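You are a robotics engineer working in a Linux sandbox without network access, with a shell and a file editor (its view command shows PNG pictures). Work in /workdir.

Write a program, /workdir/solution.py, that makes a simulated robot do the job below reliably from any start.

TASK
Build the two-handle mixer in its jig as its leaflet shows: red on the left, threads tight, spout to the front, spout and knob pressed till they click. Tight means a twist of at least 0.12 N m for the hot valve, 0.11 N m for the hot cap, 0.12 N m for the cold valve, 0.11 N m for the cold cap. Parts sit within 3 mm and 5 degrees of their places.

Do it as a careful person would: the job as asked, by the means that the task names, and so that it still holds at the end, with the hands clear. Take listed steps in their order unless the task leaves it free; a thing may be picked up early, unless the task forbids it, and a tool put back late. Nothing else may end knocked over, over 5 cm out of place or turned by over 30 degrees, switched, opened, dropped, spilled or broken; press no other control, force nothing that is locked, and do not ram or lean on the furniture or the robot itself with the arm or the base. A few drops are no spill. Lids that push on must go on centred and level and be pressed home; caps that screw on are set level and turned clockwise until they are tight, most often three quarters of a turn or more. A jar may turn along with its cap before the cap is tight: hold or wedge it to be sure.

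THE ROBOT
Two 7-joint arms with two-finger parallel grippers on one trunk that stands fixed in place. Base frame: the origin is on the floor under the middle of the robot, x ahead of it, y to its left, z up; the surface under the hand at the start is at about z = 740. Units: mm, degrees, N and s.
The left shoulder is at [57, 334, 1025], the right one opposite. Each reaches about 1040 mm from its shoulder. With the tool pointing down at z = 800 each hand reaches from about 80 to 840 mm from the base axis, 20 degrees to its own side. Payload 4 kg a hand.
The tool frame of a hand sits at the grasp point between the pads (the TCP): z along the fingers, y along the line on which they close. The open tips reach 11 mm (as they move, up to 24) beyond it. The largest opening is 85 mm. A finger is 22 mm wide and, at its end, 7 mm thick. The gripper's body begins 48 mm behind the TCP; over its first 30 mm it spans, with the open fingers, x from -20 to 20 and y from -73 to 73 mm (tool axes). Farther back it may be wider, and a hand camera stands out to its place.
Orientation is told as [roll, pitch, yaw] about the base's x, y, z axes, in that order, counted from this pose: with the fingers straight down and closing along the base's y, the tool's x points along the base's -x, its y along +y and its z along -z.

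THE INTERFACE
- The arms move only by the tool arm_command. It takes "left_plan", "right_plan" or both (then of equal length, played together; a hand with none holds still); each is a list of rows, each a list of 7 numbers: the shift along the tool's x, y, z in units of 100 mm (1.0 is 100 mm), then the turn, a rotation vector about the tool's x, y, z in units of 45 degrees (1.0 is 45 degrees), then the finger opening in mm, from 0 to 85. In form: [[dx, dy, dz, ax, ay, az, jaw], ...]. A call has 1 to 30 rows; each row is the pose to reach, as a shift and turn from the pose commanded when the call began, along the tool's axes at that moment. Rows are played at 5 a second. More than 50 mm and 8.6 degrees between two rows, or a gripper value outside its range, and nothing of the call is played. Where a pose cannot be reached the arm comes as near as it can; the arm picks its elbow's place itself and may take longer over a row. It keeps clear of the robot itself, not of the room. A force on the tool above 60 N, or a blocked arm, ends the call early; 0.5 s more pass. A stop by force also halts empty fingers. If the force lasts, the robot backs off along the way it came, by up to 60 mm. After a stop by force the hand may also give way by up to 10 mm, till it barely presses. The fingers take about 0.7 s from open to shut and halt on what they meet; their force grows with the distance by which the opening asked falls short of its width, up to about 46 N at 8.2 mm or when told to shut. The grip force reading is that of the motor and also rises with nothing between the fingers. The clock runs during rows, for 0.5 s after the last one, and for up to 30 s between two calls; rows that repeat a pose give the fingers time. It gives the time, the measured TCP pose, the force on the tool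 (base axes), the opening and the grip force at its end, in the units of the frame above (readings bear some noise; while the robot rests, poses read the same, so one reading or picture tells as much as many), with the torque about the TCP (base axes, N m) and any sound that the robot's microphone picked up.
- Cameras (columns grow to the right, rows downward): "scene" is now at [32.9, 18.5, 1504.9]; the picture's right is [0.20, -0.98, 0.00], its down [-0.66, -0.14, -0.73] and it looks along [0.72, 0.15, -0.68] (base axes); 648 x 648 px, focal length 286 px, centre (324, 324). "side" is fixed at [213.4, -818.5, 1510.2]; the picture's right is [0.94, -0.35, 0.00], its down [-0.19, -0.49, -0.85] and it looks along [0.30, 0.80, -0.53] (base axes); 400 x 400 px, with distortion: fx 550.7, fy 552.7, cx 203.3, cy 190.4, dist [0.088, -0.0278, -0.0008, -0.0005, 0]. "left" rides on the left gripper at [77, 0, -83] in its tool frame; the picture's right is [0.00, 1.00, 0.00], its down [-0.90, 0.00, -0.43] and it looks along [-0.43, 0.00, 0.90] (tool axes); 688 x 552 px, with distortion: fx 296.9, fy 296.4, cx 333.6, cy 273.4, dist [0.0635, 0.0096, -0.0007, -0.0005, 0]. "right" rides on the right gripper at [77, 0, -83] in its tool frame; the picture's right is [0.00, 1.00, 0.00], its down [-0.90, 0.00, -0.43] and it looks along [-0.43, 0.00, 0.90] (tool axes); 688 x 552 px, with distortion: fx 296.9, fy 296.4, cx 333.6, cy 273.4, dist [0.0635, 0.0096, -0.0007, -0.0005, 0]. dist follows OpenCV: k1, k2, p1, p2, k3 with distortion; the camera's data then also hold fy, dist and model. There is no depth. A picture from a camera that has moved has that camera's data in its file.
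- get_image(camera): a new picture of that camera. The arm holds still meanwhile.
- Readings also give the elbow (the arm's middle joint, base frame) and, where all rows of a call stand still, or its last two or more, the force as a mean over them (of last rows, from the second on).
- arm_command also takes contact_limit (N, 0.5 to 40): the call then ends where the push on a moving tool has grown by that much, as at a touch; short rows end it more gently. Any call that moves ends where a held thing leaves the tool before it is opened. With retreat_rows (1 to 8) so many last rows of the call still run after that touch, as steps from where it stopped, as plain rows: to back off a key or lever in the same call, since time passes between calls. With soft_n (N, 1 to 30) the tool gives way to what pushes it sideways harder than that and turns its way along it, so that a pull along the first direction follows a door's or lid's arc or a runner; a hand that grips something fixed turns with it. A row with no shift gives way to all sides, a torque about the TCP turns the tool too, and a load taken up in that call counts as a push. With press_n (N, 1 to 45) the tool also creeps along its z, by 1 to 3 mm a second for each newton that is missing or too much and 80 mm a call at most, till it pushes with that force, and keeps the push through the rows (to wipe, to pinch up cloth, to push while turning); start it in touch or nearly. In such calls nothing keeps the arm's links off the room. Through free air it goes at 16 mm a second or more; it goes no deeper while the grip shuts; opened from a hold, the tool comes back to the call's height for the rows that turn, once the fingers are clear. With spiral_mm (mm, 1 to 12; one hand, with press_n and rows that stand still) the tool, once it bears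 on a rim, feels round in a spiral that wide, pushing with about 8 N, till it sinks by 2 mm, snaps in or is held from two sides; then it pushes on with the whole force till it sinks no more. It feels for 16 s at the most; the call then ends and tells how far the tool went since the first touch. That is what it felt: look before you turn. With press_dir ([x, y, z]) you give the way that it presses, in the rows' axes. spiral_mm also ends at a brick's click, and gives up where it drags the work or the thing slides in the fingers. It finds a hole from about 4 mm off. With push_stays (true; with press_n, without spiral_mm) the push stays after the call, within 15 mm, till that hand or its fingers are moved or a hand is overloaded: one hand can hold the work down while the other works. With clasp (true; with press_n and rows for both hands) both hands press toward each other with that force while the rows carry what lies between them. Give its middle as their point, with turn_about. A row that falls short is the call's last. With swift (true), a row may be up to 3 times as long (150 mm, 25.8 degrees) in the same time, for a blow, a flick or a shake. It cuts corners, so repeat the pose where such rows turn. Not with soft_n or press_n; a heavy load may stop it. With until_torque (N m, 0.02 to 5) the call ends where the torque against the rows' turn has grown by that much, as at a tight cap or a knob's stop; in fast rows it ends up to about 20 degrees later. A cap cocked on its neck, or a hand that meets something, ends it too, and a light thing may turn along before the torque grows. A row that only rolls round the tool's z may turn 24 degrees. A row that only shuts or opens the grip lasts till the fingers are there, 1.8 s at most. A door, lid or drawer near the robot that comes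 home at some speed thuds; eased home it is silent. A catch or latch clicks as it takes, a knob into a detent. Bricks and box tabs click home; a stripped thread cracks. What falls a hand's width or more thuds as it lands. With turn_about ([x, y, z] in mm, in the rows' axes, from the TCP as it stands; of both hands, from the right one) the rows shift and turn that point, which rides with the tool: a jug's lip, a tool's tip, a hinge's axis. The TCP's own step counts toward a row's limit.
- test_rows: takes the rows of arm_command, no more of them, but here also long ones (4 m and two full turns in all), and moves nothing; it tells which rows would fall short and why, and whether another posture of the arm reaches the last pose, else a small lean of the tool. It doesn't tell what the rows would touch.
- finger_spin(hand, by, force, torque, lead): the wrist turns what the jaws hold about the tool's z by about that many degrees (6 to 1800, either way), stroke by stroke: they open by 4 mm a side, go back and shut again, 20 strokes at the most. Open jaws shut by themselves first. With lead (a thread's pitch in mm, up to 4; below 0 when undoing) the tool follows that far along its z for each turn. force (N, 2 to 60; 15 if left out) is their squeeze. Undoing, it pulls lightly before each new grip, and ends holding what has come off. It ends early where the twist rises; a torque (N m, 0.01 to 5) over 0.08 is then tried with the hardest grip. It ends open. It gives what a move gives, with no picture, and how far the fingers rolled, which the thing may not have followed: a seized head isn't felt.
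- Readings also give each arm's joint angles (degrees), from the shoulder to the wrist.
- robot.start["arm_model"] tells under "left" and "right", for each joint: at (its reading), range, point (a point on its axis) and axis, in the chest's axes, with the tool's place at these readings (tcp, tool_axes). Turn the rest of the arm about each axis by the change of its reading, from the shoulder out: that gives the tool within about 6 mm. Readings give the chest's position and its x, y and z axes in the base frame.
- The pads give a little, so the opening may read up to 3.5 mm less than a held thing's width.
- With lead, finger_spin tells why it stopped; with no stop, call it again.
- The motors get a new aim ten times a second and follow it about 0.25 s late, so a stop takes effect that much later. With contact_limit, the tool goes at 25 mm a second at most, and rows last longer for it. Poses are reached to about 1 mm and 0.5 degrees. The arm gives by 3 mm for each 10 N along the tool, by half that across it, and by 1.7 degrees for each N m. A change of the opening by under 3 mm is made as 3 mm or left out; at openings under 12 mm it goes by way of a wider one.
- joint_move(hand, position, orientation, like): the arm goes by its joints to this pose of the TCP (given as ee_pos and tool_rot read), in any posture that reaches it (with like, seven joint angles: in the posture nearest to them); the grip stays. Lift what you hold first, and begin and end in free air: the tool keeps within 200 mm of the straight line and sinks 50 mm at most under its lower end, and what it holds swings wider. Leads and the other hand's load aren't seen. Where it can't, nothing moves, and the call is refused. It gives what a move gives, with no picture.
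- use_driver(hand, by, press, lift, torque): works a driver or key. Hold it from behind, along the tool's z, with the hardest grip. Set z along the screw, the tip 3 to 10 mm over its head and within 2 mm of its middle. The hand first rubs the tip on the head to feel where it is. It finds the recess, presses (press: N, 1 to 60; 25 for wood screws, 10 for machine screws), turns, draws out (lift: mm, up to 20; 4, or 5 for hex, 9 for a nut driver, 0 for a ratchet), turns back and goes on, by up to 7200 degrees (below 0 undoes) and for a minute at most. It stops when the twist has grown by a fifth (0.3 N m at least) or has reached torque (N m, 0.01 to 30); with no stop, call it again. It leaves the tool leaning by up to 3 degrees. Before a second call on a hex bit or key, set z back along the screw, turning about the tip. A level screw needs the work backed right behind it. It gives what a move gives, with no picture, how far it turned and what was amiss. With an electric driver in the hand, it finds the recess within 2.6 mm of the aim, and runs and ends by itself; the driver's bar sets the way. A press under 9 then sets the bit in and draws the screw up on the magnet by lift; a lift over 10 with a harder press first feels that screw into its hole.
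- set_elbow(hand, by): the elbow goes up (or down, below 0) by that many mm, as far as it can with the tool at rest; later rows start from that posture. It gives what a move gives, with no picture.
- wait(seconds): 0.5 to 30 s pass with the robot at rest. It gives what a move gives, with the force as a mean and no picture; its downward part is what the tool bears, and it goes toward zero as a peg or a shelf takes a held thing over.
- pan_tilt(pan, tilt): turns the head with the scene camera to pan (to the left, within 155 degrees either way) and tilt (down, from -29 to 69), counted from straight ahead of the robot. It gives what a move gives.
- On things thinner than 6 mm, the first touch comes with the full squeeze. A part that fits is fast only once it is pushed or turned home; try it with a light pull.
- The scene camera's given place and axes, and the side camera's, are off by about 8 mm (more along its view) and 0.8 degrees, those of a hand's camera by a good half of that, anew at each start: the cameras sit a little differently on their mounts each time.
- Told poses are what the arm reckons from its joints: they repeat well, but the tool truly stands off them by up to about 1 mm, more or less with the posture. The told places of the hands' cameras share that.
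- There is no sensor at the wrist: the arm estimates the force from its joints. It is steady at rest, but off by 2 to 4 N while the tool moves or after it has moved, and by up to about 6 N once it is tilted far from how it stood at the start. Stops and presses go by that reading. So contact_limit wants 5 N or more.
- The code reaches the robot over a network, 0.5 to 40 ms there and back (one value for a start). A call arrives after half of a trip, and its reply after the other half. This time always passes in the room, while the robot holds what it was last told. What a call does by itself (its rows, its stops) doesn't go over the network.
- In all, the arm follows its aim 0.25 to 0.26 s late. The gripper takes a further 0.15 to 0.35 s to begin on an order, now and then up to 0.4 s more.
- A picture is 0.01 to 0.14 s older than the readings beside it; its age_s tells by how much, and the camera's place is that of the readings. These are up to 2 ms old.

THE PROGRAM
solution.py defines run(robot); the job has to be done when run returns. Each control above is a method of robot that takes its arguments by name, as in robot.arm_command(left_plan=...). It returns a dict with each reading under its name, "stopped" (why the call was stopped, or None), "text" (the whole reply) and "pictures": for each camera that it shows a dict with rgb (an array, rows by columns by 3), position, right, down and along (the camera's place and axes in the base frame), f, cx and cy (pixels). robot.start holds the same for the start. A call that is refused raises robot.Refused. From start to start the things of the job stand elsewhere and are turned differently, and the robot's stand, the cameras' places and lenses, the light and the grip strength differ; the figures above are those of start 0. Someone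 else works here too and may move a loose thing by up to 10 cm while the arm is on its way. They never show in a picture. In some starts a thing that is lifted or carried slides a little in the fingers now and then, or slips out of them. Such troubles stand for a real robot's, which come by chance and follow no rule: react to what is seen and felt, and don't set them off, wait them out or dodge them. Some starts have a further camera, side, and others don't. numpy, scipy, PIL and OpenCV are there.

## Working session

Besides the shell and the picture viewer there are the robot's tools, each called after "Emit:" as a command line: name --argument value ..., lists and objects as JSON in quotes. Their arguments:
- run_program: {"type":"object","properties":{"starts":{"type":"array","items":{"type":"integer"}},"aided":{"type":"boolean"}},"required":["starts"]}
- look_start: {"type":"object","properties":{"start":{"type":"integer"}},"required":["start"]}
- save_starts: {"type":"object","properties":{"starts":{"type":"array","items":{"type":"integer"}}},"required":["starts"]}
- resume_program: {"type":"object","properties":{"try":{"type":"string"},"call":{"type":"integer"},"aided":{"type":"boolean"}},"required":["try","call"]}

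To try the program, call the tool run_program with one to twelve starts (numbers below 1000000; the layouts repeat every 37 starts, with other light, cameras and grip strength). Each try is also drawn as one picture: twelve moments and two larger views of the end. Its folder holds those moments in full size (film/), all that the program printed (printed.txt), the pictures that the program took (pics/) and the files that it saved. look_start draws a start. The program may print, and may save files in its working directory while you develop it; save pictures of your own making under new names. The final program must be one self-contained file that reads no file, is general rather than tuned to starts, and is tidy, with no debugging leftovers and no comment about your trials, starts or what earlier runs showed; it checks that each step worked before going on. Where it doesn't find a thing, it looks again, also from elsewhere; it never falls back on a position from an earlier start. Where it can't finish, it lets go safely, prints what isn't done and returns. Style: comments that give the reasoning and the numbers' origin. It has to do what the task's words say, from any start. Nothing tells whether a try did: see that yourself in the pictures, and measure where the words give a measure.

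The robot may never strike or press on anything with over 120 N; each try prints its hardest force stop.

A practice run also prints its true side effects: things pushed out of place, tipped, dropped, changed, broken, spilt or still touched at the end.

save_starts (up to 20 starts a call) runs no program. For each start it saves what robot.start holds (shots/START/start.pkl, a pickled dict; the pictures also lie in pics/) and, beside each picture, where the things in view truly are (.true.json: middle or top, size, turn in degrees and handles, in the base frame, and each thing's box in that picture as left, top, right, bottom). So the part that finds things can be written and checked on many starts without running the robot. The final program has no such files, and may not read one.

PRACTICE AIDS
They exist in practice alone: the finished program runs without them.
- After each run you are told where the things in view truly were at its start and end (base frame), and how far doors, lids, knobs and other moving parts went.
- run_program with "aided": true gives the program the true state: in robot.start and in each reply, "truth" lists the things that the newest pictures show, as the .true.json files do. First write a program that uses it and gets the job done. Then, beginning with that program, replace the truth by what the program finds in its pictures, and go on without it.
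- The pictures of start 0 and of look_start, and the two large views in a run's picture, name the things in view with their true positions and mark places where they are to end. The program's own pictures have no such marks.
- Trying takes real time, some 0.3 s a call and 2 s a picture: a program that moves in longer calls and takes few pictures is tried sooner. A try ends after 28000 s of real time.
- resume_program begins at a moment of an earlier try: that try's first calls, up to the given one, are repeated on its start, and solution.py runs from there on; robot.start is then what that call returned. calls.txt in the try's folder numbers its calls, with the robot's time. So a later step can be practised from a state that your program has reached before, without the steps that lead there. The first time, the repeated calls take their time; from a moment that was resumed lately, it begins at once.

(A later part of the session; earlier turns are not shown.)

```bash
cd /workdir && cat src/c_arm.py src/d_scene.py
```

```text
# ------------------------------------------------------------------------------------------
# The arms.
# ------------------------------------------------------------------------------------------
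FINGERS_DOWN = np.diag([-1.0, 1.0, -1.0, 1.0])
ROW_SHIFT, ROW_TURN, ROWS = 40.0, 8.0, 30  # a little inside the stated limits
OPEN = 85.0
TOUCH = 8.0  # N: twice the error of the force reading on a moving tool


class Trouble(Exception):
    """A step went otherwise than planned; it may be tried again."""


def tool_pose(position, camera_side, lean=(0.0, 0.0, 0.0)):
    """The fingers down and the camera towards a heading, then leant by a rotation vector."""
    return shifted(*position) @ turned(lean) @ turned(Z, camera_side + 180) @ FINGERS_DOWN


def side_and_lean(tool):
    lean = swing(-Z, tool[:3, 2])
    return heading(lean[:3, :3].T @ tool[:3, 0]), rotation_vector(lean)


def backed_off(tool, distance):
    return tool @ shifted(z=-distance)


def raised(pose, height):
    return shifted(z=height) @ pose


class Arm:
    def __init__(self, robot, readings, name):
        self.robot, self.readings, self.name = robot, readings, name
        self.side = 1 if name == "left" else -1
        model = readings["arm_model"][name]
        shoulder, elbow, wrist = np.array(model["point"])[[1, 3, 5]]
        self.shoulder = shoulder + readings["chest position"]
        self.upper_arm, self.forearm, self.hand = np.linalg.norm(
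            [elbow - shoulder, wrist - elbow, model["tcp"] - wrist], axis=1)
        self.stretch = self.upper_arm + self.forearm - 14  # a straight elbow stalls the arm
        self.mount, self.mount_doubt = np.eye(4), 6.0  # the camera's error, till it is known
        self.aim, self.jaw = self.pose, OPEN  # what the arm was told last; rows count from there
        self.heard = ""

    def call(self, control, **arguments):
        try:
            reply = getattr(self.robot, control)(**arguments)
        except self.robot.Refused as refusal:
            raise Trouble(f"a call was refused: {refusal}") from None
        self.readings.update(reply)
        self.heard += " ".join(line for line in reply["text"].splitlines() if "heard" in line)
        return reply

    def reading(self, name):
        return np.array(self.readings[f"{self.name}_{name}"], float)

    @property
    def gap(self):
        return float(self.reading("finger_gap"))

    @property
    def pose(self):
        roll, pitch, yaw = self.reading("tool_rot")
        return (shifted(*self.reading("ee_pos")) @ turned(Z, yaw) @ turned(Y, pitch)
                @ turned(X, roll) @ FINGERS_DOWN)

    def look(self):
        return View(self.call("get_image", camera=self.name)["pictures"][self.name], self)

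    # What the arm can reach, reckoned with its elbow up.
    def span(self, tool):
        """From the shoulder to the wrist."""
        return tool[:3, 3] - self.hand * tool[:3, 2] - self.shoulder

    def roll(self, tool):
        """About the last joint's angle: 0 with the camera on the side away from the shoulder."""
        return wrap(side_and_lean(tool)[0] - heading(self.span(tool)))

    def effort(self, tool):
        """0 for an easy pose, about 1 close to a joint's end, infinite beyond."""
        span = self.span(tool)
        length = np.linalg.norm(span)
        lean = angle(tool[:3, 2], -Z)
        if not 330 < length < self.stretch or lean > 92 or span[0] < 120:
            return np.inf
        out = span / length
        along = (self.upper_arm ** 2 - self.forearm ** 2 + length ** 2) / (2 * length)
        elbow = along * out + np.sqrt(self.upper_arm ** 2 - along ** 2) * unit(Z - out[2] * out)
        bend = angle(span - elbow, tool[:3, 2])  # joint 6 ends at 117, joint 7 at 175
        near = np.array([(length - self.stretch) / 40, (bend - 110) / 20,
                         (abs(self.roll(tool)) - 155 + lean / 3) / 60]) + 1
        return np.inf if near.max() > 1 else float((np.maximum(near, 0) ** 2).sum())

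    def drawn_in(self, tool):
        """The pose, moved level towards the shoulder as far as the arm's length asks."""
        span = self.span(tool)
        level = span * [1, 1, 0]
        excess = np.linalg.norm(level) - np.sqrt(max(self.stretch ** 2 - span[2] ** 2, 0))
        return shifted(*-max(excess, 0) * unit(level)) @ tool

    def way(self, start, goal, step=ROW_SHIFT):
        """Poses from start to goal, the wrist rolling the way round that its last joint can."""
        (side, lean), (goal_side, goal_lean) = side_and_lean(start), side_and_lean(goal)
        twist = wrap(goal_side - side)
        roll = self.roll(start)
        if abs(roll) > 150:  # which end of its range the joint is at, only the reading tells
            roll = -self.side * self.reading("joint angles")[6]
        roll += twist + wrap(heading(self.span(start)) - heading(self.span(goal)))
        if abs(roll - self.roll(goal)) > 180 and abs(twist) > 10:
            twist -= 360 * np.sign(roll - self.roll(goal))
        shift = goal[:3, 3] - start[:3, 3]
        count = int(max(np.linalg.norm(shift) / step,
                        (abs(twist) + np.linalg.norm(goal_lean - lean)) / ROW_TURN)) + 1
        return [tool_pose(start[:3, 3] + t * shift, side + t * twist, lean + t * (goal_lean - lean))
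                for t in np.arange(1, count + 1) / count]

    # Moves.
    def play(self, poses, **options):
        """Go through the poses. Returns why the arm stopped early, or None."""
        for first in range(0, len(poses), ROWS):
            steps = [inv(self.aim) @ pose for pose in poses[first:first + ROWS]]
            rows = [[*(step[:3, 3] / 100).tolist(), *(rotation_vector(step) / 45).tolist(),
                     float(self.jaw)] for step in steps]
            reply = self.call("arm_command", **{f"{self.name}_plan": rows}, **options)
            stopped = reply["stopped"] or ("out of reach" if "out of reach" in reply["text"] else None)
            self.note_aim(self.aim @ steps[-1], stopped or "press_n" in options)
            if "left the tool" in (stopped or ""):
                raise Trouble("the part slipped out of the fingers")
            if stopped:
                return stopped
        return None

    def note_aim(self, told, changed):
        """The tool ends at random within about 1 mm of its aim, so the readings correct the
        reckoned aim only little by little, unless the call has changed it."""
        off = inv(told) @ self.pose
        shift, turn = off[:3, 3], rotation_vector(off)
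        share = 1 if changed or np.linalg.norm(shift) > 2.5 or np.linalg.norm(turn) > 1.5 else 0.25
        self.aim = told @ shifted(*share * shift) @ turned(turn, share)

    def follow(self, poses):
        stopped = self.play(poses)
        if stopped:
            raise Trouble(f"the {self.name} arm stopped: {stopped}")

    def move(self, goal, step=ROW_SHIFT):
        self.follow(self.way(self.aim, goal, step))

    def feel(self, goal):
        """Go slowly towards the goal till something is touched. Returns how far short it ends.
        The force reading may end the move in free air, so a touch has to repeat."""
        direction = unit(goal[:3, 3] - self.aim[:3, 3])
        for _ in range(6):
            before = self.pose[:3, 3]
            stopped = self.play(self.way(self.aim, goal, 10), contact_limit=TOUCH)
            if not stopped or direction @ (self.pose[:3, 3] - before) < 1.0:
                break
        return direction @ (goal[:3, 3] - self.pose[:3, 3])

    def grip(self, jaw):
        self.jaw = min(jaw, OPEN)
        self.play([self.aim])

    def press(self, force, **options):
        """Push straight down with this force for a moment."""
        down = self.aim[:3, :3].T @ -Z
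        return self.play([self.aim] * 6, press_n=force, press_dir=down.tolist(), **options)

    def ease(self, at_rest):
        """Take the push off, lest the arm spring forward when the fingers open. at_rest: the
        upward force read in free air. Under load the arm lags 0.55 mm for each newton."""
        for _ in range(3):
            push = self.reading("ft_force")[2] - at_rest
            if push > 4:
                self.move(raised(self.aim, 0.55 * push), 5)
                self.aim = self.pose


# ------------------------------------------------------------------------------------------
# What stands where, and how near the hand may come to it.
# ------------------------------------------------------------------------------------------
AMPLE = 15.0  # a clearance beyond this is no better
HIGHEST_WAY = 1030.0  # keeps the wrist under the shelf, which hangs at z = 1390


def find_board(view):
    """The work frame from the head's picture, to about 15 mm, or None. The board is the one
    large thing on the table that is bluer than the grey room (blue to red: 1.45 times)."""
    cell = 5.0
    ratio = (view.rgb[..., 2] + 3.0) / (view.rgb[..., 0] + 3.0)
    blue = np.pad((ratio > 1.25 * np.median(ratio))[1:-1, 1:-1], 1)  # nothing beyond the border
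    grid = np.stack(np.meshgrid(np.arange(200, 1150, cell), np.arange(-800, 800, cell), [0.0],
                                indexing="ij"), -1)[:, :, 0]
    size = ((BOARD_HIGH - BOARD_LOW) / cell).astype(int)
    best, work = 0.7, None  # the parts on it hide up to a fifth of it
    for yaw in range(-30, 31):
        plane = shifted(z=TABLE_TOP + BOARD_THICKNESS) @ turned(Z, yaw)
        votes = view.sample(blue, view.project(apply(plane, grid))).astype(float)
        share = ndimage.gaussian_filter(ndimage.uniform_filter(votes, size, mode="constant"), 2)
        if share.max() > best:
            middle = grid[np.unravel_index(share.argmax(), share.shape)]
            best, work = share.max(), plane @ shifted(*middle[:2] - (BOARD_LOW + BOARD_HIGH) / 2)
    return work


class Scene:
    def __init__(self, work):
        self.work = work
        self.loose = []  # in the base frame
        # Till the tall spout is found, it is taken to point every way from its stand.
        self.keep_out = [Thing("spout", work @ shifted(*SPOUT_STAND) @ turned(Z, turn))
                         for turn in range(0, 360, 45)]
        # In the work frame, so that they go along if the board slides:
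        self.board = Thing("board", np.eye(4), BOARD)
        self.fixtures = {name: Thing(name, np.eye(4), shape) for name, shape in FIXTURES.items()}
        self.mounted = {}

    def placed(self, *things):
        return [thing.at(self.work @ thing.pose) for thing in things]

    @property
    def fixed(self):
        return self.placed(*self.fixtures.values(), *self.mounted.values())

    def things(self, but=None):
        return [thing for thing in self.fixed + self.loose if not but or thing.tag is not but.tag]

    def obstacles(self, but=None):
        if any(thing.kind == "spout" for thing in self.loose):
            self.keep_out = []
        clouds = [thing.cloud for thing in self.things(but) + self.keep_out]
        return np.vstack(clouds + [apply(self.work, LEAFLET)])

    def floor(self, points, margin=0.0):
        """The height of the board or of the table under the points."""
        xy = apply(inv(self.work), points)[..., :2]
        on_board = ((xy > BOARD_LOW - margin) & (xy < BOARD_HIGH + margin)).all(-1)
        return self.work[2, 3] - BOARD_THICKNESS * ~on_board


CORNERS = np.array(list(itertools.product((0, 1), repeat=3)))


def box_corners(boxes):
    return boxes[:, CORNERS, (0, 1, 2)].reshape(-1, 3)


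def hand_clearance(tool, boxes, points):
    """The least distance from the hand to the points, up to AMPLE."""
    local = tool[:3, :3].T @ points.T - (tool[:3, 3] @ tool[:3, :3])[:, None]
    local[1] = np.abs(local[1])
    least = AMPLE
    for low, high in boxes:
        near = local[:, (local[2] > low[2] - least) & (local[2] < high[2] + least)
                     & (local[0] > low[0] - least) & (local[0] < high[0] + least)]
        outside = np.maximum(low[:, None] - near, near - high[:, None]).clip(0)
        least = np.sqrt((outside * outside).sum(0).min(initial=least ** 2))
    return least


def floor_clearance(scene, tool, boxes):
    corners = apply(tool, box_corners(both_halves(boxes)))
    return (corners[:, 2] - scene.floor(corners, margin=8)).min()


def travel(arm, scene, goal, load=None):
    """Up, across and down to the goal, as low as is clear of everything. load: the held thing,
    in the tool's frame."""
    start, points = arm.aim, scene.obstacles()
    boxes, nearest = hand_boxes(max(arm.jaw, arm.gap)), cKDTree(points)

    def room(tool):
        least = min(hand_clearance(tool, boxes, points), floor_clearance(scene, tool, boxes) / 2)
        if load:
            cloud = apply(tool, load.cloud)
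            least = min(least, (cloud[:, 2].min() - scene.work[2, 3]) / 2,
                        nearest.query(cloud, distance_upper_bound=AMPLE)[0].min())
        return least

    def clear(tool):
        """12 mm of room on the way; near its ends, about as much as they have themselves."""
        return room(tool) > min(12, *(
            there - 3 + np.abs(apply(tool, [CAMERA_IN_TOOL, Z]) - ends).max() / 10
            for ends, there in limits))

    limits = [(apply(end, [CAMERA_IN_TOOL, Z]), room(end)) for end in (start, goal)]
    for height in np.arange(min(start[2, 3], goal[2, 3]), HIGHEST_WAY, 15):
        up, over = (arm.drawn_in(raised(end, max(height - end[2, 3], 0))) for end in (start, goal))
        legs = [(up, over), (start, up), (over, goal)]
        if all(clear(arm.drawn_in(pose)) for leg in legs for pose in arm.way(*leg, 12)):
            break
    else:
        raise Trouble(f"no clear way for the {arm.name} hand")
    arm.follow([arm.drawn_in(pose) for a, b in ((start, up), (up, over), (over, goal))
                if np.abs(a - b).max() > 1e-6 for pose in arm.way(a, b, 30 if load else ROW_SHIFT)])


def viewpoints(arms, scene, point, distance, count, subject=None):
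    """Up to count poses of one arm that aim at the point from well different directions.
    The camera sees the tool's axis from 50 mm beyond the TCP on, between the open fingers."""
    points, boxes = scene.obstacles(), hand_boxes(OPEN)
    screens = scene.things(subject) if subject else []
    options = []
    for arm in arms:
        back = unit((arm.shoulder - point) * [1, 1, 0])
        for lean, around in [(0, 0), (15, 0)] + list(itertools.product((25, 40), (-50, 0, 50))):
            tip = lean * np.cross(Z, apply(turned(Z, around), back))
            for roll in range(-135, 136, 45):
                tool = backed_off(tool_pose(point, heading(-back) + roll, tip), distance)
                cost = arm.effort(tool) + lean / 40 + np.linalg.norm(point - arm.shoulder) / 100
                if (cost < np.inf and hand_clearance(tool, boxes, points) >= AMPLE
                        and floor_clearance(scene, tool, boxes) > AMPLE):
                    eye = apply(tool, CAMERA_IN_TOOL)
                    if subject:
                        cost += 4 * screened(subject.sample, eye, screens).mean()
                    options.append((cost, arm, tool, unit(eye - point)))
    chosen = []
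    while options and len(chosen) < count:
        chosen.append(min(options, key=lambda option: option[0] + sum(
            3 * np.exp(-(angle(option[3], other[3]) / 30) ** 2) for other in chosen)))
        options = [option for option in options
                   if option[1] is chosen[0][1] and option is not chosen[-1]]
    return [(arm, tool) for _, arm, tool, _ in chosen]


def calibrate(arm, scene, views):
    """Fit the camera's place on the hand, and the board's place on the table, to the fixtures
    in the views. Returns how well the ports fit in the end."""
    work = scene.work
    board = apply(work, np.mgrid[-80:160:10, -300:300:10, :1].reshape(3, -1).T)
    arm.board_colour = np.median(np.vstack(
        [view.sample(view.rgb, view.project(board[view.shows(board)])) for view in views]), 0)
    spread = np.array([3, 3, 6, 0.5, 0.5, 0.5, 20, 20, 2])

    def frame(x):
        return work @ shifted(*x[6:8]) @ turned(Z, x[8])

    def mount(x):
        return shifted(*x[:3]) @ turned(x[3:6])

    def to_camera(x, view):
        return inv(view.told @ mount(x)) @ frame(x)

    def update(x):
        arm.mount, scene.work = mount(x), frame(x)
        return scene.work

    def misses(x):
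        return np.r_[x / spread, np.ravel([view.pixels(apply(to_camera(x, view), point)) - seen
                                           for view, point, seen in sightings]) / 2]

    # The small round fixtures, each sought by itself, bring the fit near; all edges finish it.
    x = np.zeros(len(spread))
    for reach in (40, 14):
        sightings = []
        for view, mark in itertools.product(views, scene.fixed[:6]):
            if view.shows(mark.centre, 20):
                (score,), (pose,) = slide(mark.shape, mark.pose[None], [view], reach)
                if score > 0.2:
                    sightings.append((view, mark.shape.centre, view.project(mark.at(pose).centre)))
        x = least_squares(misses, x, loss="soft_l1", x_scale=spread).x
        update(x)
    solve(scene.fixtures.values(), views, to_camera, x, spread, (4, 3, 3, 2, 1.5, 1.5), update,
          scene.fixed + scene.keep_out)
    arm.mount_doubt = 2.0
    return min(agreement(port, views, scene.fixed) for port in scene.fixed[:2])


def track(scene, views, load=()):
    """Refit the work frame: the board is loose, and the arm's reckoning errs with its posture."""
    work = scene.work
    centred = [thing for thing in scene.mounted.values() if thing.kind.endswith(("valve", "cap"))]

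    def frame(x):
        return work @ shifted(*x[:2]) @ turned(Z, x[2])

    x = solve([*scene.fixtures.values(), *centred], views,
              lambda x, view: inv(view.camera) @ frame(x), np.zeros(3), (1, 1, 0.05),
              (5, 3, 2, 1.5), frame, scene.things() + list(load))
    scene.work = frame(x)
```

```bash
cd /workdir && cat src/e_search.py src/f_plan.py src/g_steps.py
```

```text
# ------------------------------------------------------------------------------------------
# Finding the parts.
# ------------------------------------------------------------------------------------------
CELL = 20.0
# The turn about its axis after which a part looks the same; the round ones aren't listed.
PERIOD = {"hot valve": 60, "cold valve": 60, "handle": 90, "spout": 360}
# How each part can lie on a level top, as turns from upright. Ring and handles are the
# same both ways up.
UPRIGHT, ON_SIDE, UPSIDE_DOWN = np.eye(4), turned(Y, 90), turned(Y, 180)
LIES = {
    "hot valve": [UPRIGHT, ON_SIDE],
    "cold valve": [UPRIGHT, ON_SIDE],
    "shroud": [UPRIGHT, turned(Y, 95), UPSIDE_DOWN],
    "handle": [UPRIGHT],
    "hot cap": [UPRIGHT, ON_SIDE, UPSIDE_DOWN],
    "cold cap": [UPRIGHT, ON_SIDE, UPSIDE_DOWN],
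    "rod": [turned(Y, 88)],
    "knob": [UPRIGHT, ON_SIDE, UPSIDE_DOWN],
    "ring": [UPRIGHT, ON_SIDE],
    "spout": [turned(X, 93), turned(X, -93)],
}
# Where a part stands if it is in its holder; the spout's weight tips it by the holder's play.
STANDS = {"hot valve": (0, HOT_HOLDER), "cold valve": (0, COLD_HOLDER), "rod": (0, ROD_STAND),
          "spout": (3, SPOUT_STAND)}
LIKELY = 0.28  # a part's likeness is 0.35 to 0.8 at its true pose, and under 0.25 on clutter


def spins(kind, period):
    """Turns about z so close together that no point of the part moves by more than 6 mm."""
    count = int(period / min(20, np.degrees(6 / SHAPES[kind].radius))) + 1
    return np.array([turned(Z, period * k / count) for k in range(count)])


@cache
def attitudes(kind, tip=(0, 0, 0)):
    """The part in all its lies and headings and then tipped by a rotation vector, with its
    centre over the origin and its lowest point at z = 0."""
    shape = SHAPES[kind]
    poses = np.array([turned(tip) @ spin @ lie @ shifted(*-shape.centre) for lie in LIES[kind]
                      for spin in spins(kind, PERIOD.get(kind, 0) if abs(lie[2, 2]) > 0.9 else 360)])
    poses[:, 2, 3] = -(poses[:, 2, :3] @ shape.cloud.T).min(1)
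    return poses


def resting_poses(kind, x, y):
    """In the work frame: on the board, on the table, leaning on the board's edge, on the body."""
    inside = np.r_[(x, y) - BOARD_LOW, BOARD_HIGH - (x, y)]
    outward = np.array([-X, -Y, X, Y])[inside.argmin()]
    options = [(0, (0, 0, 0))] * bool(inside.min() > -CELL)
    options += [(-BOARD_THICKNESS, (0, 0, 0))] * bool(inside.min() < CELL)
    options += [(PLATE_TOP, (0, 0, 0))] * bool(abs(x) < 30 and abs(y) < 85)
    if abs(inside.min()) < SHAPES[kind].radius + CELL / 2:
        options += [(-BOARD_THICKNESS, tuple(tip * np.cross(Z, outward))) for tip in (12, 24, 36)]
    return np.concatenate([shifted(x, y, z) @ attitudes(kind, tip) for z, tip in options])


def views_of(points, views, known, count):
    """The views that show most of the points, from near by and from different sides."""
    middle, costs = points.mean(0), {}
    for view in views:
        if view.shows(points).mean() > 0.5:
            lost = view.hidden(points, known).mean()
            if lost < 0.5:
                costs[view] = np.linalg.norm(view.camera[:3, 3] - middle) + 600 * lost
    rays, chosen = {view: view.camera[:3, 3] - middle for view in costs}, []
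    while costs and len(chosen) < count:
        chosen.append(min(costs, key=lambda view: costs[view] + sum(
            150 * np.exp(-(angle(rays[view], rays[other]) / 20) ** 2) for other in chosen)))
        del costs[chosen[-1]]
    return chosen


def busy_cells(scene, views, known):
    """A grid over the table, in the work frame, and where all views show something unknown."""
    grid = np.moveaxis(np.mgrid[-400:181:CELL, -600:601:CELL, 5:6], 0, -1)[:, :, 0]
    points = apply(scene.work, grid.reshape(-1, 3))
    strange = np.full((len(views), len(points)), np.inf)
    for row, view in zip(strange, views):
        seen = (~view.hidden(points, known)
                & (np.linalg.norm(points - view.camera[:3, 3], axis=1) < 480))
        row[seen] = view.strangeness(known + scene.placed(scene.board), points[seen])
    count = np.isfinite(strange).sum(0)
    most = np.sort(strange, 0)[count // 3, np.arange(len(points))]  # a third may be in shadow
    return grid, ((count > 1) & (most > 0.4)).reshape(grid.shape[:2])


def plausibility(thing, scene):
    """Parts neither float nor sink into the table, and more often stand upright than not."""
    cloud = thing.cloud
    floor = scene.floor(cloud, margin=-2)
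    gap = (cloud[:, 2] - floor).min()
    if gap > 3:
        gap = min(gap, cKDTree(scene.obstacles(thing)).query(cloud)[0].min() - 1.5)
    return np.exp(-(gap / 6) ** 2) * (1.1 if tilt(thing.pose) < 50 else 1.0)


def candidates(kind, trials, views, scene):
    """The part fitted to the few places where it matches best, with its likeness there.
    A trial is a list of poses round one place and how far to slide them."""
    shape, known, rough = SHAPES[kind], scene.things(), []
    for poses, reach in trials:
        near = views_of(np.vstack([apply(pose, shape.sample[k::8]) for k, pose in enumerate(
            poses[np.linspace(0, len(poses) - 1, 8).astype(int)])]), views, known, 3)
        if len(near) > 1:
            scores, poses = slide(shape, poses, near, reach)
            rough += [(scores[k], Thing(kind, poses[k]), near) for k in np.argsort(-scores)[:3]]
    tried, found = [], []
    for score, thing, near in sorted(rough, key=lambda entry: -entry[0]):
        close = [other for other in tried if np.linalg.norm(other.centre - thing.centre) < 15]
        if score > 0.1 and len(tried) < 12 and len(close) < 3:
            tried.append(thing)
            near = views_of(thing.sample, views, known, 4) or near
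            thing = refine(thing, near, known, (3, 3, 2, 8, 8, 8))
            found.append((likeness(thing, near, known) * plausibility(thing, scene), thing))
    return found


def overlap(a, b):
    """The share of the smaller thing that lies in or right at the other."""
    small, large = sorted((a, b), key=lambda thing: len(thing.shape.cloud))
    return (cKDTree(large.cloud).query(small.cloud, distance_upper_bound=4)[0] < 4).mean()


def search(kinds, scene, views):
    """Add to the scene what the views show of these parts."""
    missing = list(kinds)

    def adopt(trials, enough):
        found = [pair for kind in trials for pair in candidates(kind, trials[kind], views, scene)]
        for score, thing in sorted(found, key=lambda pair: -pair[0]):
            if (score > enough and thing.kind in missing
                    and all(overlap(thing, other) < 0.25 for other in scene.loose)):
                scene.loose.append(thing)
                missing.remove(thing.kind)

    adopt({kind: [(scene.work @ shifted(*place) @ turned(Z, start) @ spins(kind, 30)
                   @ turned(Y, droop), 2) for start in range(0, PERIOD.get(kind, 30), 30)]
           for kind, (droop, place) in STANDS.items() if kind in missing}, 0.75 * LIKELY)
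    grid, busy = busy_cells(scene, views, scene.things())
    adopt({kind: [(scene.work @ resting_poses(kind, x, y), CELL / 2) for x, y, _ in grid[
        ndimage.maximum_filter(busy, 1 + 2 * int(SHAPES[kind].radius / 2 / CELL))]]
           for kind in missing}, LIKELY)


def relocate(part, scene, views):
    """The part as close views show it, if it is still about where it was; else None."""
    x, y, _ = apply(inv(scene.work), part.centre)
    scene.loose.remove(part)
    trials = [(part.pose[None], 4), (scene.work @ resting_poses(part.kind, x, y), 6)]
    score, found = max(candidates(part.kind, trials, views, scene), key=lambda pair: pair[0],
                       default=(0, None))
    if score > 0.8 * LIKELY:
        scene.loose.append(found)
        return found
    return None


def best_fit(thing, poses, views, others, **how):
    """The thing refined from whichever of the poses ends best."""
    fits = [refine(thing.at(pose), views, others, **how) for pose in poses]
    return max(fits, key=lambda fit: agreement(fit, views, others))


# ------------------------------------------------------------------------------------------
# Choosing how to take a part. The pads always close across its axis; the hand may come in along
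# that axis or at a slant to it. A slant brings far places within reach, and it stands a lying
# part up: the hand leans one way to take it and the other way to set it down.
# ------------------------------------------------------------------------------------------
class Grip(NamedTuple):
    narrow: float        # the part's width between the pads, from
    wide: float          # to
    low: float           # the stretch of its axis that the pads may cover, from
    high: float          # to
    slant: float = 180   # the most that the hand may slant from that axis
    play: float = 10     # how much wider the fingers open
    cost: float = 0


VALVE_GRIP = Grip(22, 25.4, 14, 30, play=8)  # across the flats, or the corners if it lies
CAP_GRIP = Grip(24, 24, 2, 12)
GRIPS = {
    "hot valve": [VALVE_GRIP],
    "cold valve": [VALVE_GRIP],
    "shroud": [Grip(38.5, 41.5, 17, 31)],
    "handle": [Grip(30, 41, 4, 12, slant=15, play=7)],  # between the arms, which centre it
    "hot cap": [CAP_GRIP],
    "cold cap": [CAP_GRIP],
    "rod": [Grip(10, 10, 80, 86, slant=40), Grip(5, 5, 55, 69, play=14, cost=0.5)],
    "knob": [Grip(15, 15, 3, 15)],
    "ring": [Grip(42, 42, 4, 14, play=8)],
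    "spout": [Grip(18, 18, 60, 80, play=14), Grip(18, 18, 85, 105, play=14)],
}
SLANTS = [0, 5, -5, 15, -15, *range(10, 181, 10), *range(-170, 0, 10)]
APPROACH, LIFT = 40.0, 35.0  # LIFT frees a part from the deepest holder


@cache
def grasps(grip, slant):
    """Tool poses in a part's frame that close along its y axis, with their costs, best first.
    A grasp is good if the grip's stretch lies 4 mm or more inside the pads' edges."""
    line, tip = np.linspace(grip.low * Z, grip.high * Z, 9), tip_reach(grip.narrow)
    found = []
    for depth, aside in itertools.product(np.arange(1, 14, 1.5), (0, -3, 3, -6, 6)):
        tool = (shifted(*line[4]) @ turned(Y, slant) @ FINGERS_DOWN
                @ shifted(aside, 0, depth - tip))
        x, _, z = apply(inv(tool), line).T
        hold = np.clip(np.minimum(PAD_HALF_WIDTH - abs(x), tip - z) / 4, 0, 1).mean()
        if hold > 0.35 and abs(slant) <= grip.slant and not (aside and abs(slant) < 20):
            found.append((grip.cost + 3 * (1 - hold) + abs(aside) / 30, tool))
    return sorted(found, key=lambda pair: pair[0])


@cache
def gripping_hand(grip):
    """The open hand and the shut pads, whose tips reach farthest."""
    return np.vstack([hand_boxes(grip.wide + grip.play), hand_boxes(grip.narrow)[:1]])


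def spun(pose, turns):
    return [pose @ turned(Z, turn) for turn in turns]


def gripping_frames(part):
    """The part's frame, turned about its axis to each way in which the pads can close on it."""
    if part.kind == "handle":
        return spun(part.pose, range(45, 360, 90))
    if "valve" in part.kind and tilt(part.pose) < 45:
        return spun(part.pose, range(30, 360, 60))
    level = heading(part.pose[2, :3])  # at this turn the y axis is level
    return spun(part.pose, level + np.arange(0, 360, 10))


def strain(arm, tool, rise):
    """How awkward the pose is, with the moves straight up and straight back from it."""
    lean = angle(tool[:3, 2], -Z)
    if lean > 92:
        return np.inf
    effort = max(map(arm.effort, (tool, raised(tool, rise), backed_off(tool, APPROACH))))
    return effort + (lean / 50) ** 2 + abs(tool[1, 3] - arm.shoulder[1]) / 1000


def crowding(scene, points, tool, grip, rise):
    """A cost that grows as the hand, open or shut, comes near the floor or the points, at this
    pose or on the way straight up from it."""
    boxes = gripping_hand(grip)
    floor, room = floor_clearance(scene, tool, boxes), AMPLE
    for height in np.arange(0, rise, 25):
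        if floor > 0.8 and room > 1:
            room = min(room, hand_clearance(raised(tool, height), boxes, points))
    return 1 / floor + 4 / room if floor > 0.8 and room > 1 else np.inf


def spares(part, tool, grip):
    """Whether the hand comes in and shuts without touching the part anywhere but in the grip."""
    cloud = part.cloud
    return all(hand_clearance(backed_off(tool, back), hand_boxes(opening), cloud) > least
               for back, opening, least in ((0, grip.wide + 2, 0.3), (0, grip.wide + grip.play, 1),
                                            (20, grip.wide + grip.play, 1)))


class Berths:
    """Places where a part may be set down: frames with their z axis along the part's, each with
    a cost. rise is how far above them the way down begins. With front, it matters where the
    part's x axis ends up."""

    def __init__(self, frames, costs, rise, front=None):
        self.frames, self.rise, self.front = frames, rise, front
        self.costs = np.broadcast_to(costs, len(frames))

    def misfit(self, pose):
        return 0 if self.front is None else (angle(pose[:3, 0], self.front) / 40) ** 2

    def ranked(self, arm, grasp):
        """The reachable frames with their costs, cheapest first. The camera should look down on
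        the work, since it guides the last millimetres."""
        found = []
        for frame, cost in zip(self.frames, self.costs):
            tool = frame @ grasp
            cost += strain(arm, tool, self.rise)
            if cost < np.inf:
                glance = angle(apply(tool, CAMERA_IN_TOOL) - tool[:3, 3], Z)
                found.append((cost + max(glance - 55, 0) / 30, frame))
        return sorted(found, key=lambda pair: pair[0])


def usable(ranked, extra_cost, slack):
    """The ranked frames with their extra cost added, but for those that can't be near the best."""
    found, best = [], np.inf
    for cost, frame in ranked:
        if cost < best + slack:
            cost += extra_cost(frame)
            best = min(best, cost)
            found += [(cost, frame)] * bool(cost < np.inf)
    return found


class Plan(NamedTuple):
    cost: float
    arm: Arm
    grip: Grip
    grasp: np.ndarray  # the tool in either of the next two frames
    take: np.ndarray
    put: np.ndarray


def plan_move(arms, scene, part, berths):
    """The easiest way for one of the arms to bring the part to one of the berths, or None."""
    points = scene.obstacles(part)
    here = points[np.linalg.norm(points - part.centre, axis=1) < 300]
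    there = points[cKDTree([frame[:3, 3] for frame in berths.frames]).query(points)[0] < 300]
    frames = gripping_frames(part)
    options = []
    for arm, grip, slant in itertools.product(arms, GRIPS[part.kind], SLANTS):
        for _, grasp in grasps(grip, slant)[:1]:
            takes = sorted(((strain(arm, frame @ grasp, LIFT)
                             + angle(frame[:3, :3] @ grasp[:3, 0], arm.pose[:3, 0]) / 400, frame)
                            for frame in frames), key=lambda pair: pair[0])
            puts = takes[0][0] < np.inf and berths.ranked(arm, grasp)
            if puts:
                options.append((takes[0][0] + puts[0][0], arm, grip, slant, takes, puts))
    # Clearances take long to reckon, so the search ends with the first few good plans.
    plans, slack = [], 3 * (berths.front is not None)
    for bound, arm, grip, slant, takes, puts in sorted(options, key=lambda option: option[0]):
        found = []
        for grasp_cost, grasp in grasps(grip, slant):
            if len(found) == 3 or any(bound + grasp_cost + 0.5 > plan.cost for plan in plans):
                break

            def taking(frame):
                cost = crowding(scene, here, frame @ grasp, grip, LIFT)
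                return cost if cost < np.inf and spares(part, frame @ grasp, grip) else np.inf

            good_takes = usable(takes, taking, slack)
            good_puts = good_takes and usable(
                puts, lambda frame: crowding(scene, there, frame @ grasp, grip, berths.rise), slack)
            pairs = [Plan(grasp_cost + take_cost + put_cost
                          + berths.misfit(put @ inv(take) @ part.pose), arm, grip, grasp, take, put)
                     for (take_cost, take), (put_cost, put) in itertools.product(good_takes, good_puts)]
            found += sorted(pairs, key=lambda plan: plan.cost)[:1]
        plans += sorted(found, key=lambda plan: plan.cost)[:1]
        if len(plans) == 5:
            break
    return min(plans, key=lambda plan: plan.cost, default=None)


# ------------------------------------------------------------------------------------------
# The leaflet's steps. Heights are those of a part's lower end above the board.
# ------------------------------------------------------------------------------------------
class Step(NamedTuple):
    name: str
    kind: str
    x: float
    y: float
    home: float          # its height in the end
    entry: float         # the top of what it goes into, onto or past
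    proud: float = 0.0   # how far above home it comes to rest before it is screwed or pressed
    pitch: float = 0.0   # of its thread
    clicks: bool = False


STEPS = [
    Step("hot valve", "hot valve", 0, PORT_Y, 58, PORT_TOP, 4.5, 1.5),
    Step("cold valve", "cold valve", 0, -PORT_Y, 58, PORT_TOP, 4.5, 1.5),
    Step("hot shroud", "shroud", 0, PORT_Y, PLATE_TOP, 125),
    Step("cold shroud", "shroud", 0, -PORT_Y, PLATE_TOP, 125),
    Step("hot handle", "handle", 0, PORT_Y, 96, 125),
    Step("cold handle", "handle", 0, -PORT_Y, 96, 125),
    Step("hot cap", "hot cap", 0, PORT_Y, 116, 125, 3.1, 1.0),
    Step("cold cap", "cold cap", 0, -PORT_Y, 116, 125, 3.1, 1.0),
    Step("rod", "rod", GUIDE_X, 0, 39.5, GUIDE_TOP),
    Step("knob", "knob", GUIDE_X, 0, 126, 134.5, 1.5, clicks=True),
    Step("ring", "ring", 0, 0, PLATE_TOP, 112),
    Step("spout", "spout", 0, 0, 59.5, HUB_TOP, 1.5, clicks=True),
]
HOVER = 10.0  # above the entry


def seat_berths(step, scene):
    """The seat, in all the turns that the hand may have there. The handles' arms end square to
    the body. The ring may slide down the hub for the last bit, as the fingers have little room."""
    seat = scene.work @ shifted(step.x, step.y, step.home + step.proud)
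    turns = range(45, 360, 90) if step.kind == "handle" else range(0, 360, 5 if step.kind == "ring" else 10)
    drops = (0, 6, 12, 18) if step.kind == "ring" else (0,)
    return Berths([frame for drop in drops for frame in spun(raised(seat, drop), turns)],
                  np.repeat(drops, len(turns)) / 10, step.entry + HOVER - step.home - step.proud,
                  -scene.work[:3, 0] if step.kind == "spout" else None)


def free_spots(scene, part):
    """Points on the board with room for the part and the fingers, the handiest first."""
    grid = np.mgrid[-80:121:20, -300:301:20, :1].reshape(3, -1).T
    edge = np.minimum(grid[:, :2] - BOARD_LOW, BOARD_HIGH - grid[:, :2]).min(1)
    spots = apply(scene.work, grid)
    room = np.minimum(cKDTree(scene.obstacles(part)[:, :2]).query(spots[:, :2])[0], edge + 15)
    cost = (np.maximum(part.shape.radius + 35 - room, 0) * 20 + 2 * grid[:, 0]
            + np.abs(spots[:, 1]))
    return spots[np.argsort(cost)]


def rest_berths(scene, part):
    """Ways to set the part down at a free spot: upright if it stands so, else on its side."""
    spots = free_spots(scene, part)
    other = next(spot for spot in spots if np.linalg.norm(spot - spots[0]) > 120)
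    middle = shifted(z=-part.shape.centre[2])
    radius = part.shape.high[1]
    lies = [(shifted(z=radius) @ ON_SIDE @ turned(Z, turn) @ middle, 2) for turn in (0, 180)]
    if part.kind in ("shroud", "handle", "hot cap", "cold cap", "knob", "ring"):
        lies = lies * (part.kind != "handle") + [(UPRIGHT, 0)]
    options = [(shifted(*spot) @ turned(Z, turn) @ lie, cost + extra) for lie, cost in lies
               for spot, extra in ((spots[0], 0), (other, 1)) for turn in range(0, 360, 30)]
    return Berths(*zip(*options), LIFT)


def plan_step(arms, scene, part, step, takers):
    """A plan by which one of the takers brings the part to its seat, and True; or else to where
    it can be taken better, and False."""
    seat = seat_berths(step, scene)
    plan = plan_move(takers, scene, part, seat)
    if plan:
        return plan, True
    rest = rest_berths(scene, part)
    for _ in range(5):
        plan = plan_move(takers, scene, part, rest)
        if not plan:
            break
        if plan_move(arms, scene, part.at(plan.put @ inv(plan.take) @ part.pose), seat):
            return plan, False
        rest.costs = rest.costs + [3 * (angle(frame[:3, 2], plan.put[:3, 2]) < 40)
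                                   for frame in rest.frames]
    raise Trouble(f"the hands can't get at the {step.name}")


def plan_turning(arms, scene, part, grip, start_turns, multiple, most):
    """The arm, its grasp in the part's frame and the longest clockwise stroke that it can make,
    as a multiple of so many degrees. The stroke may begin at any of the start turns."""
    points = scene.obstacles(part)
    points = points[np.linalg.norm(points - part.centre, axis=1) < 250]
    part_points = points[np.linalg.norm(points - part.centre, axis=1) < 40]
    options = []
    for slant in (0, 5, -5, 10, -10, 15, -15, 20, -20, 30, -30):
        roomy = [(cost + crowding(scene, part_points, part.pose @ grasp, grip, 1), grasp)
                 for cost, grasp in grasps(grip, slant)]
        grasp_cost, grasp = min(roomy, key=lambda pair: pair[0])
        tools = np.array(spun(part.pose, range(0, 360, 10))) @ grasp
        free = np.array([crowding(scene, points, tool, grip, 1) < np.inf for tool in tools])
        for arm in arms:
            efforts = np.array([max(arm.effort(tool), arm.effort(backed_off(tool, APPROACH)))
                                for tool in tools])
            for start in start_turns:
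                order = (start // 10 - np.arange(most // 10 + 1)) % 36
                count = np.cumprod((free & (efforts < 1.1))[order]).sum()
                stroke = 10 * (count - 1) // multiple * multiple
                if stroke >= 30:
                    options.append((grasp_cost + efforts[order[:count]].mean() + abs(slant) / 20
                                    + 1.5 * most / stroke, arm, turned(Z, start) @ grasp, stroke))
    if not options:
        raise Trouble(f"the hands can't get at the {part.kind}")
    return min(options, key=lambda option: option[0])[1:]
```

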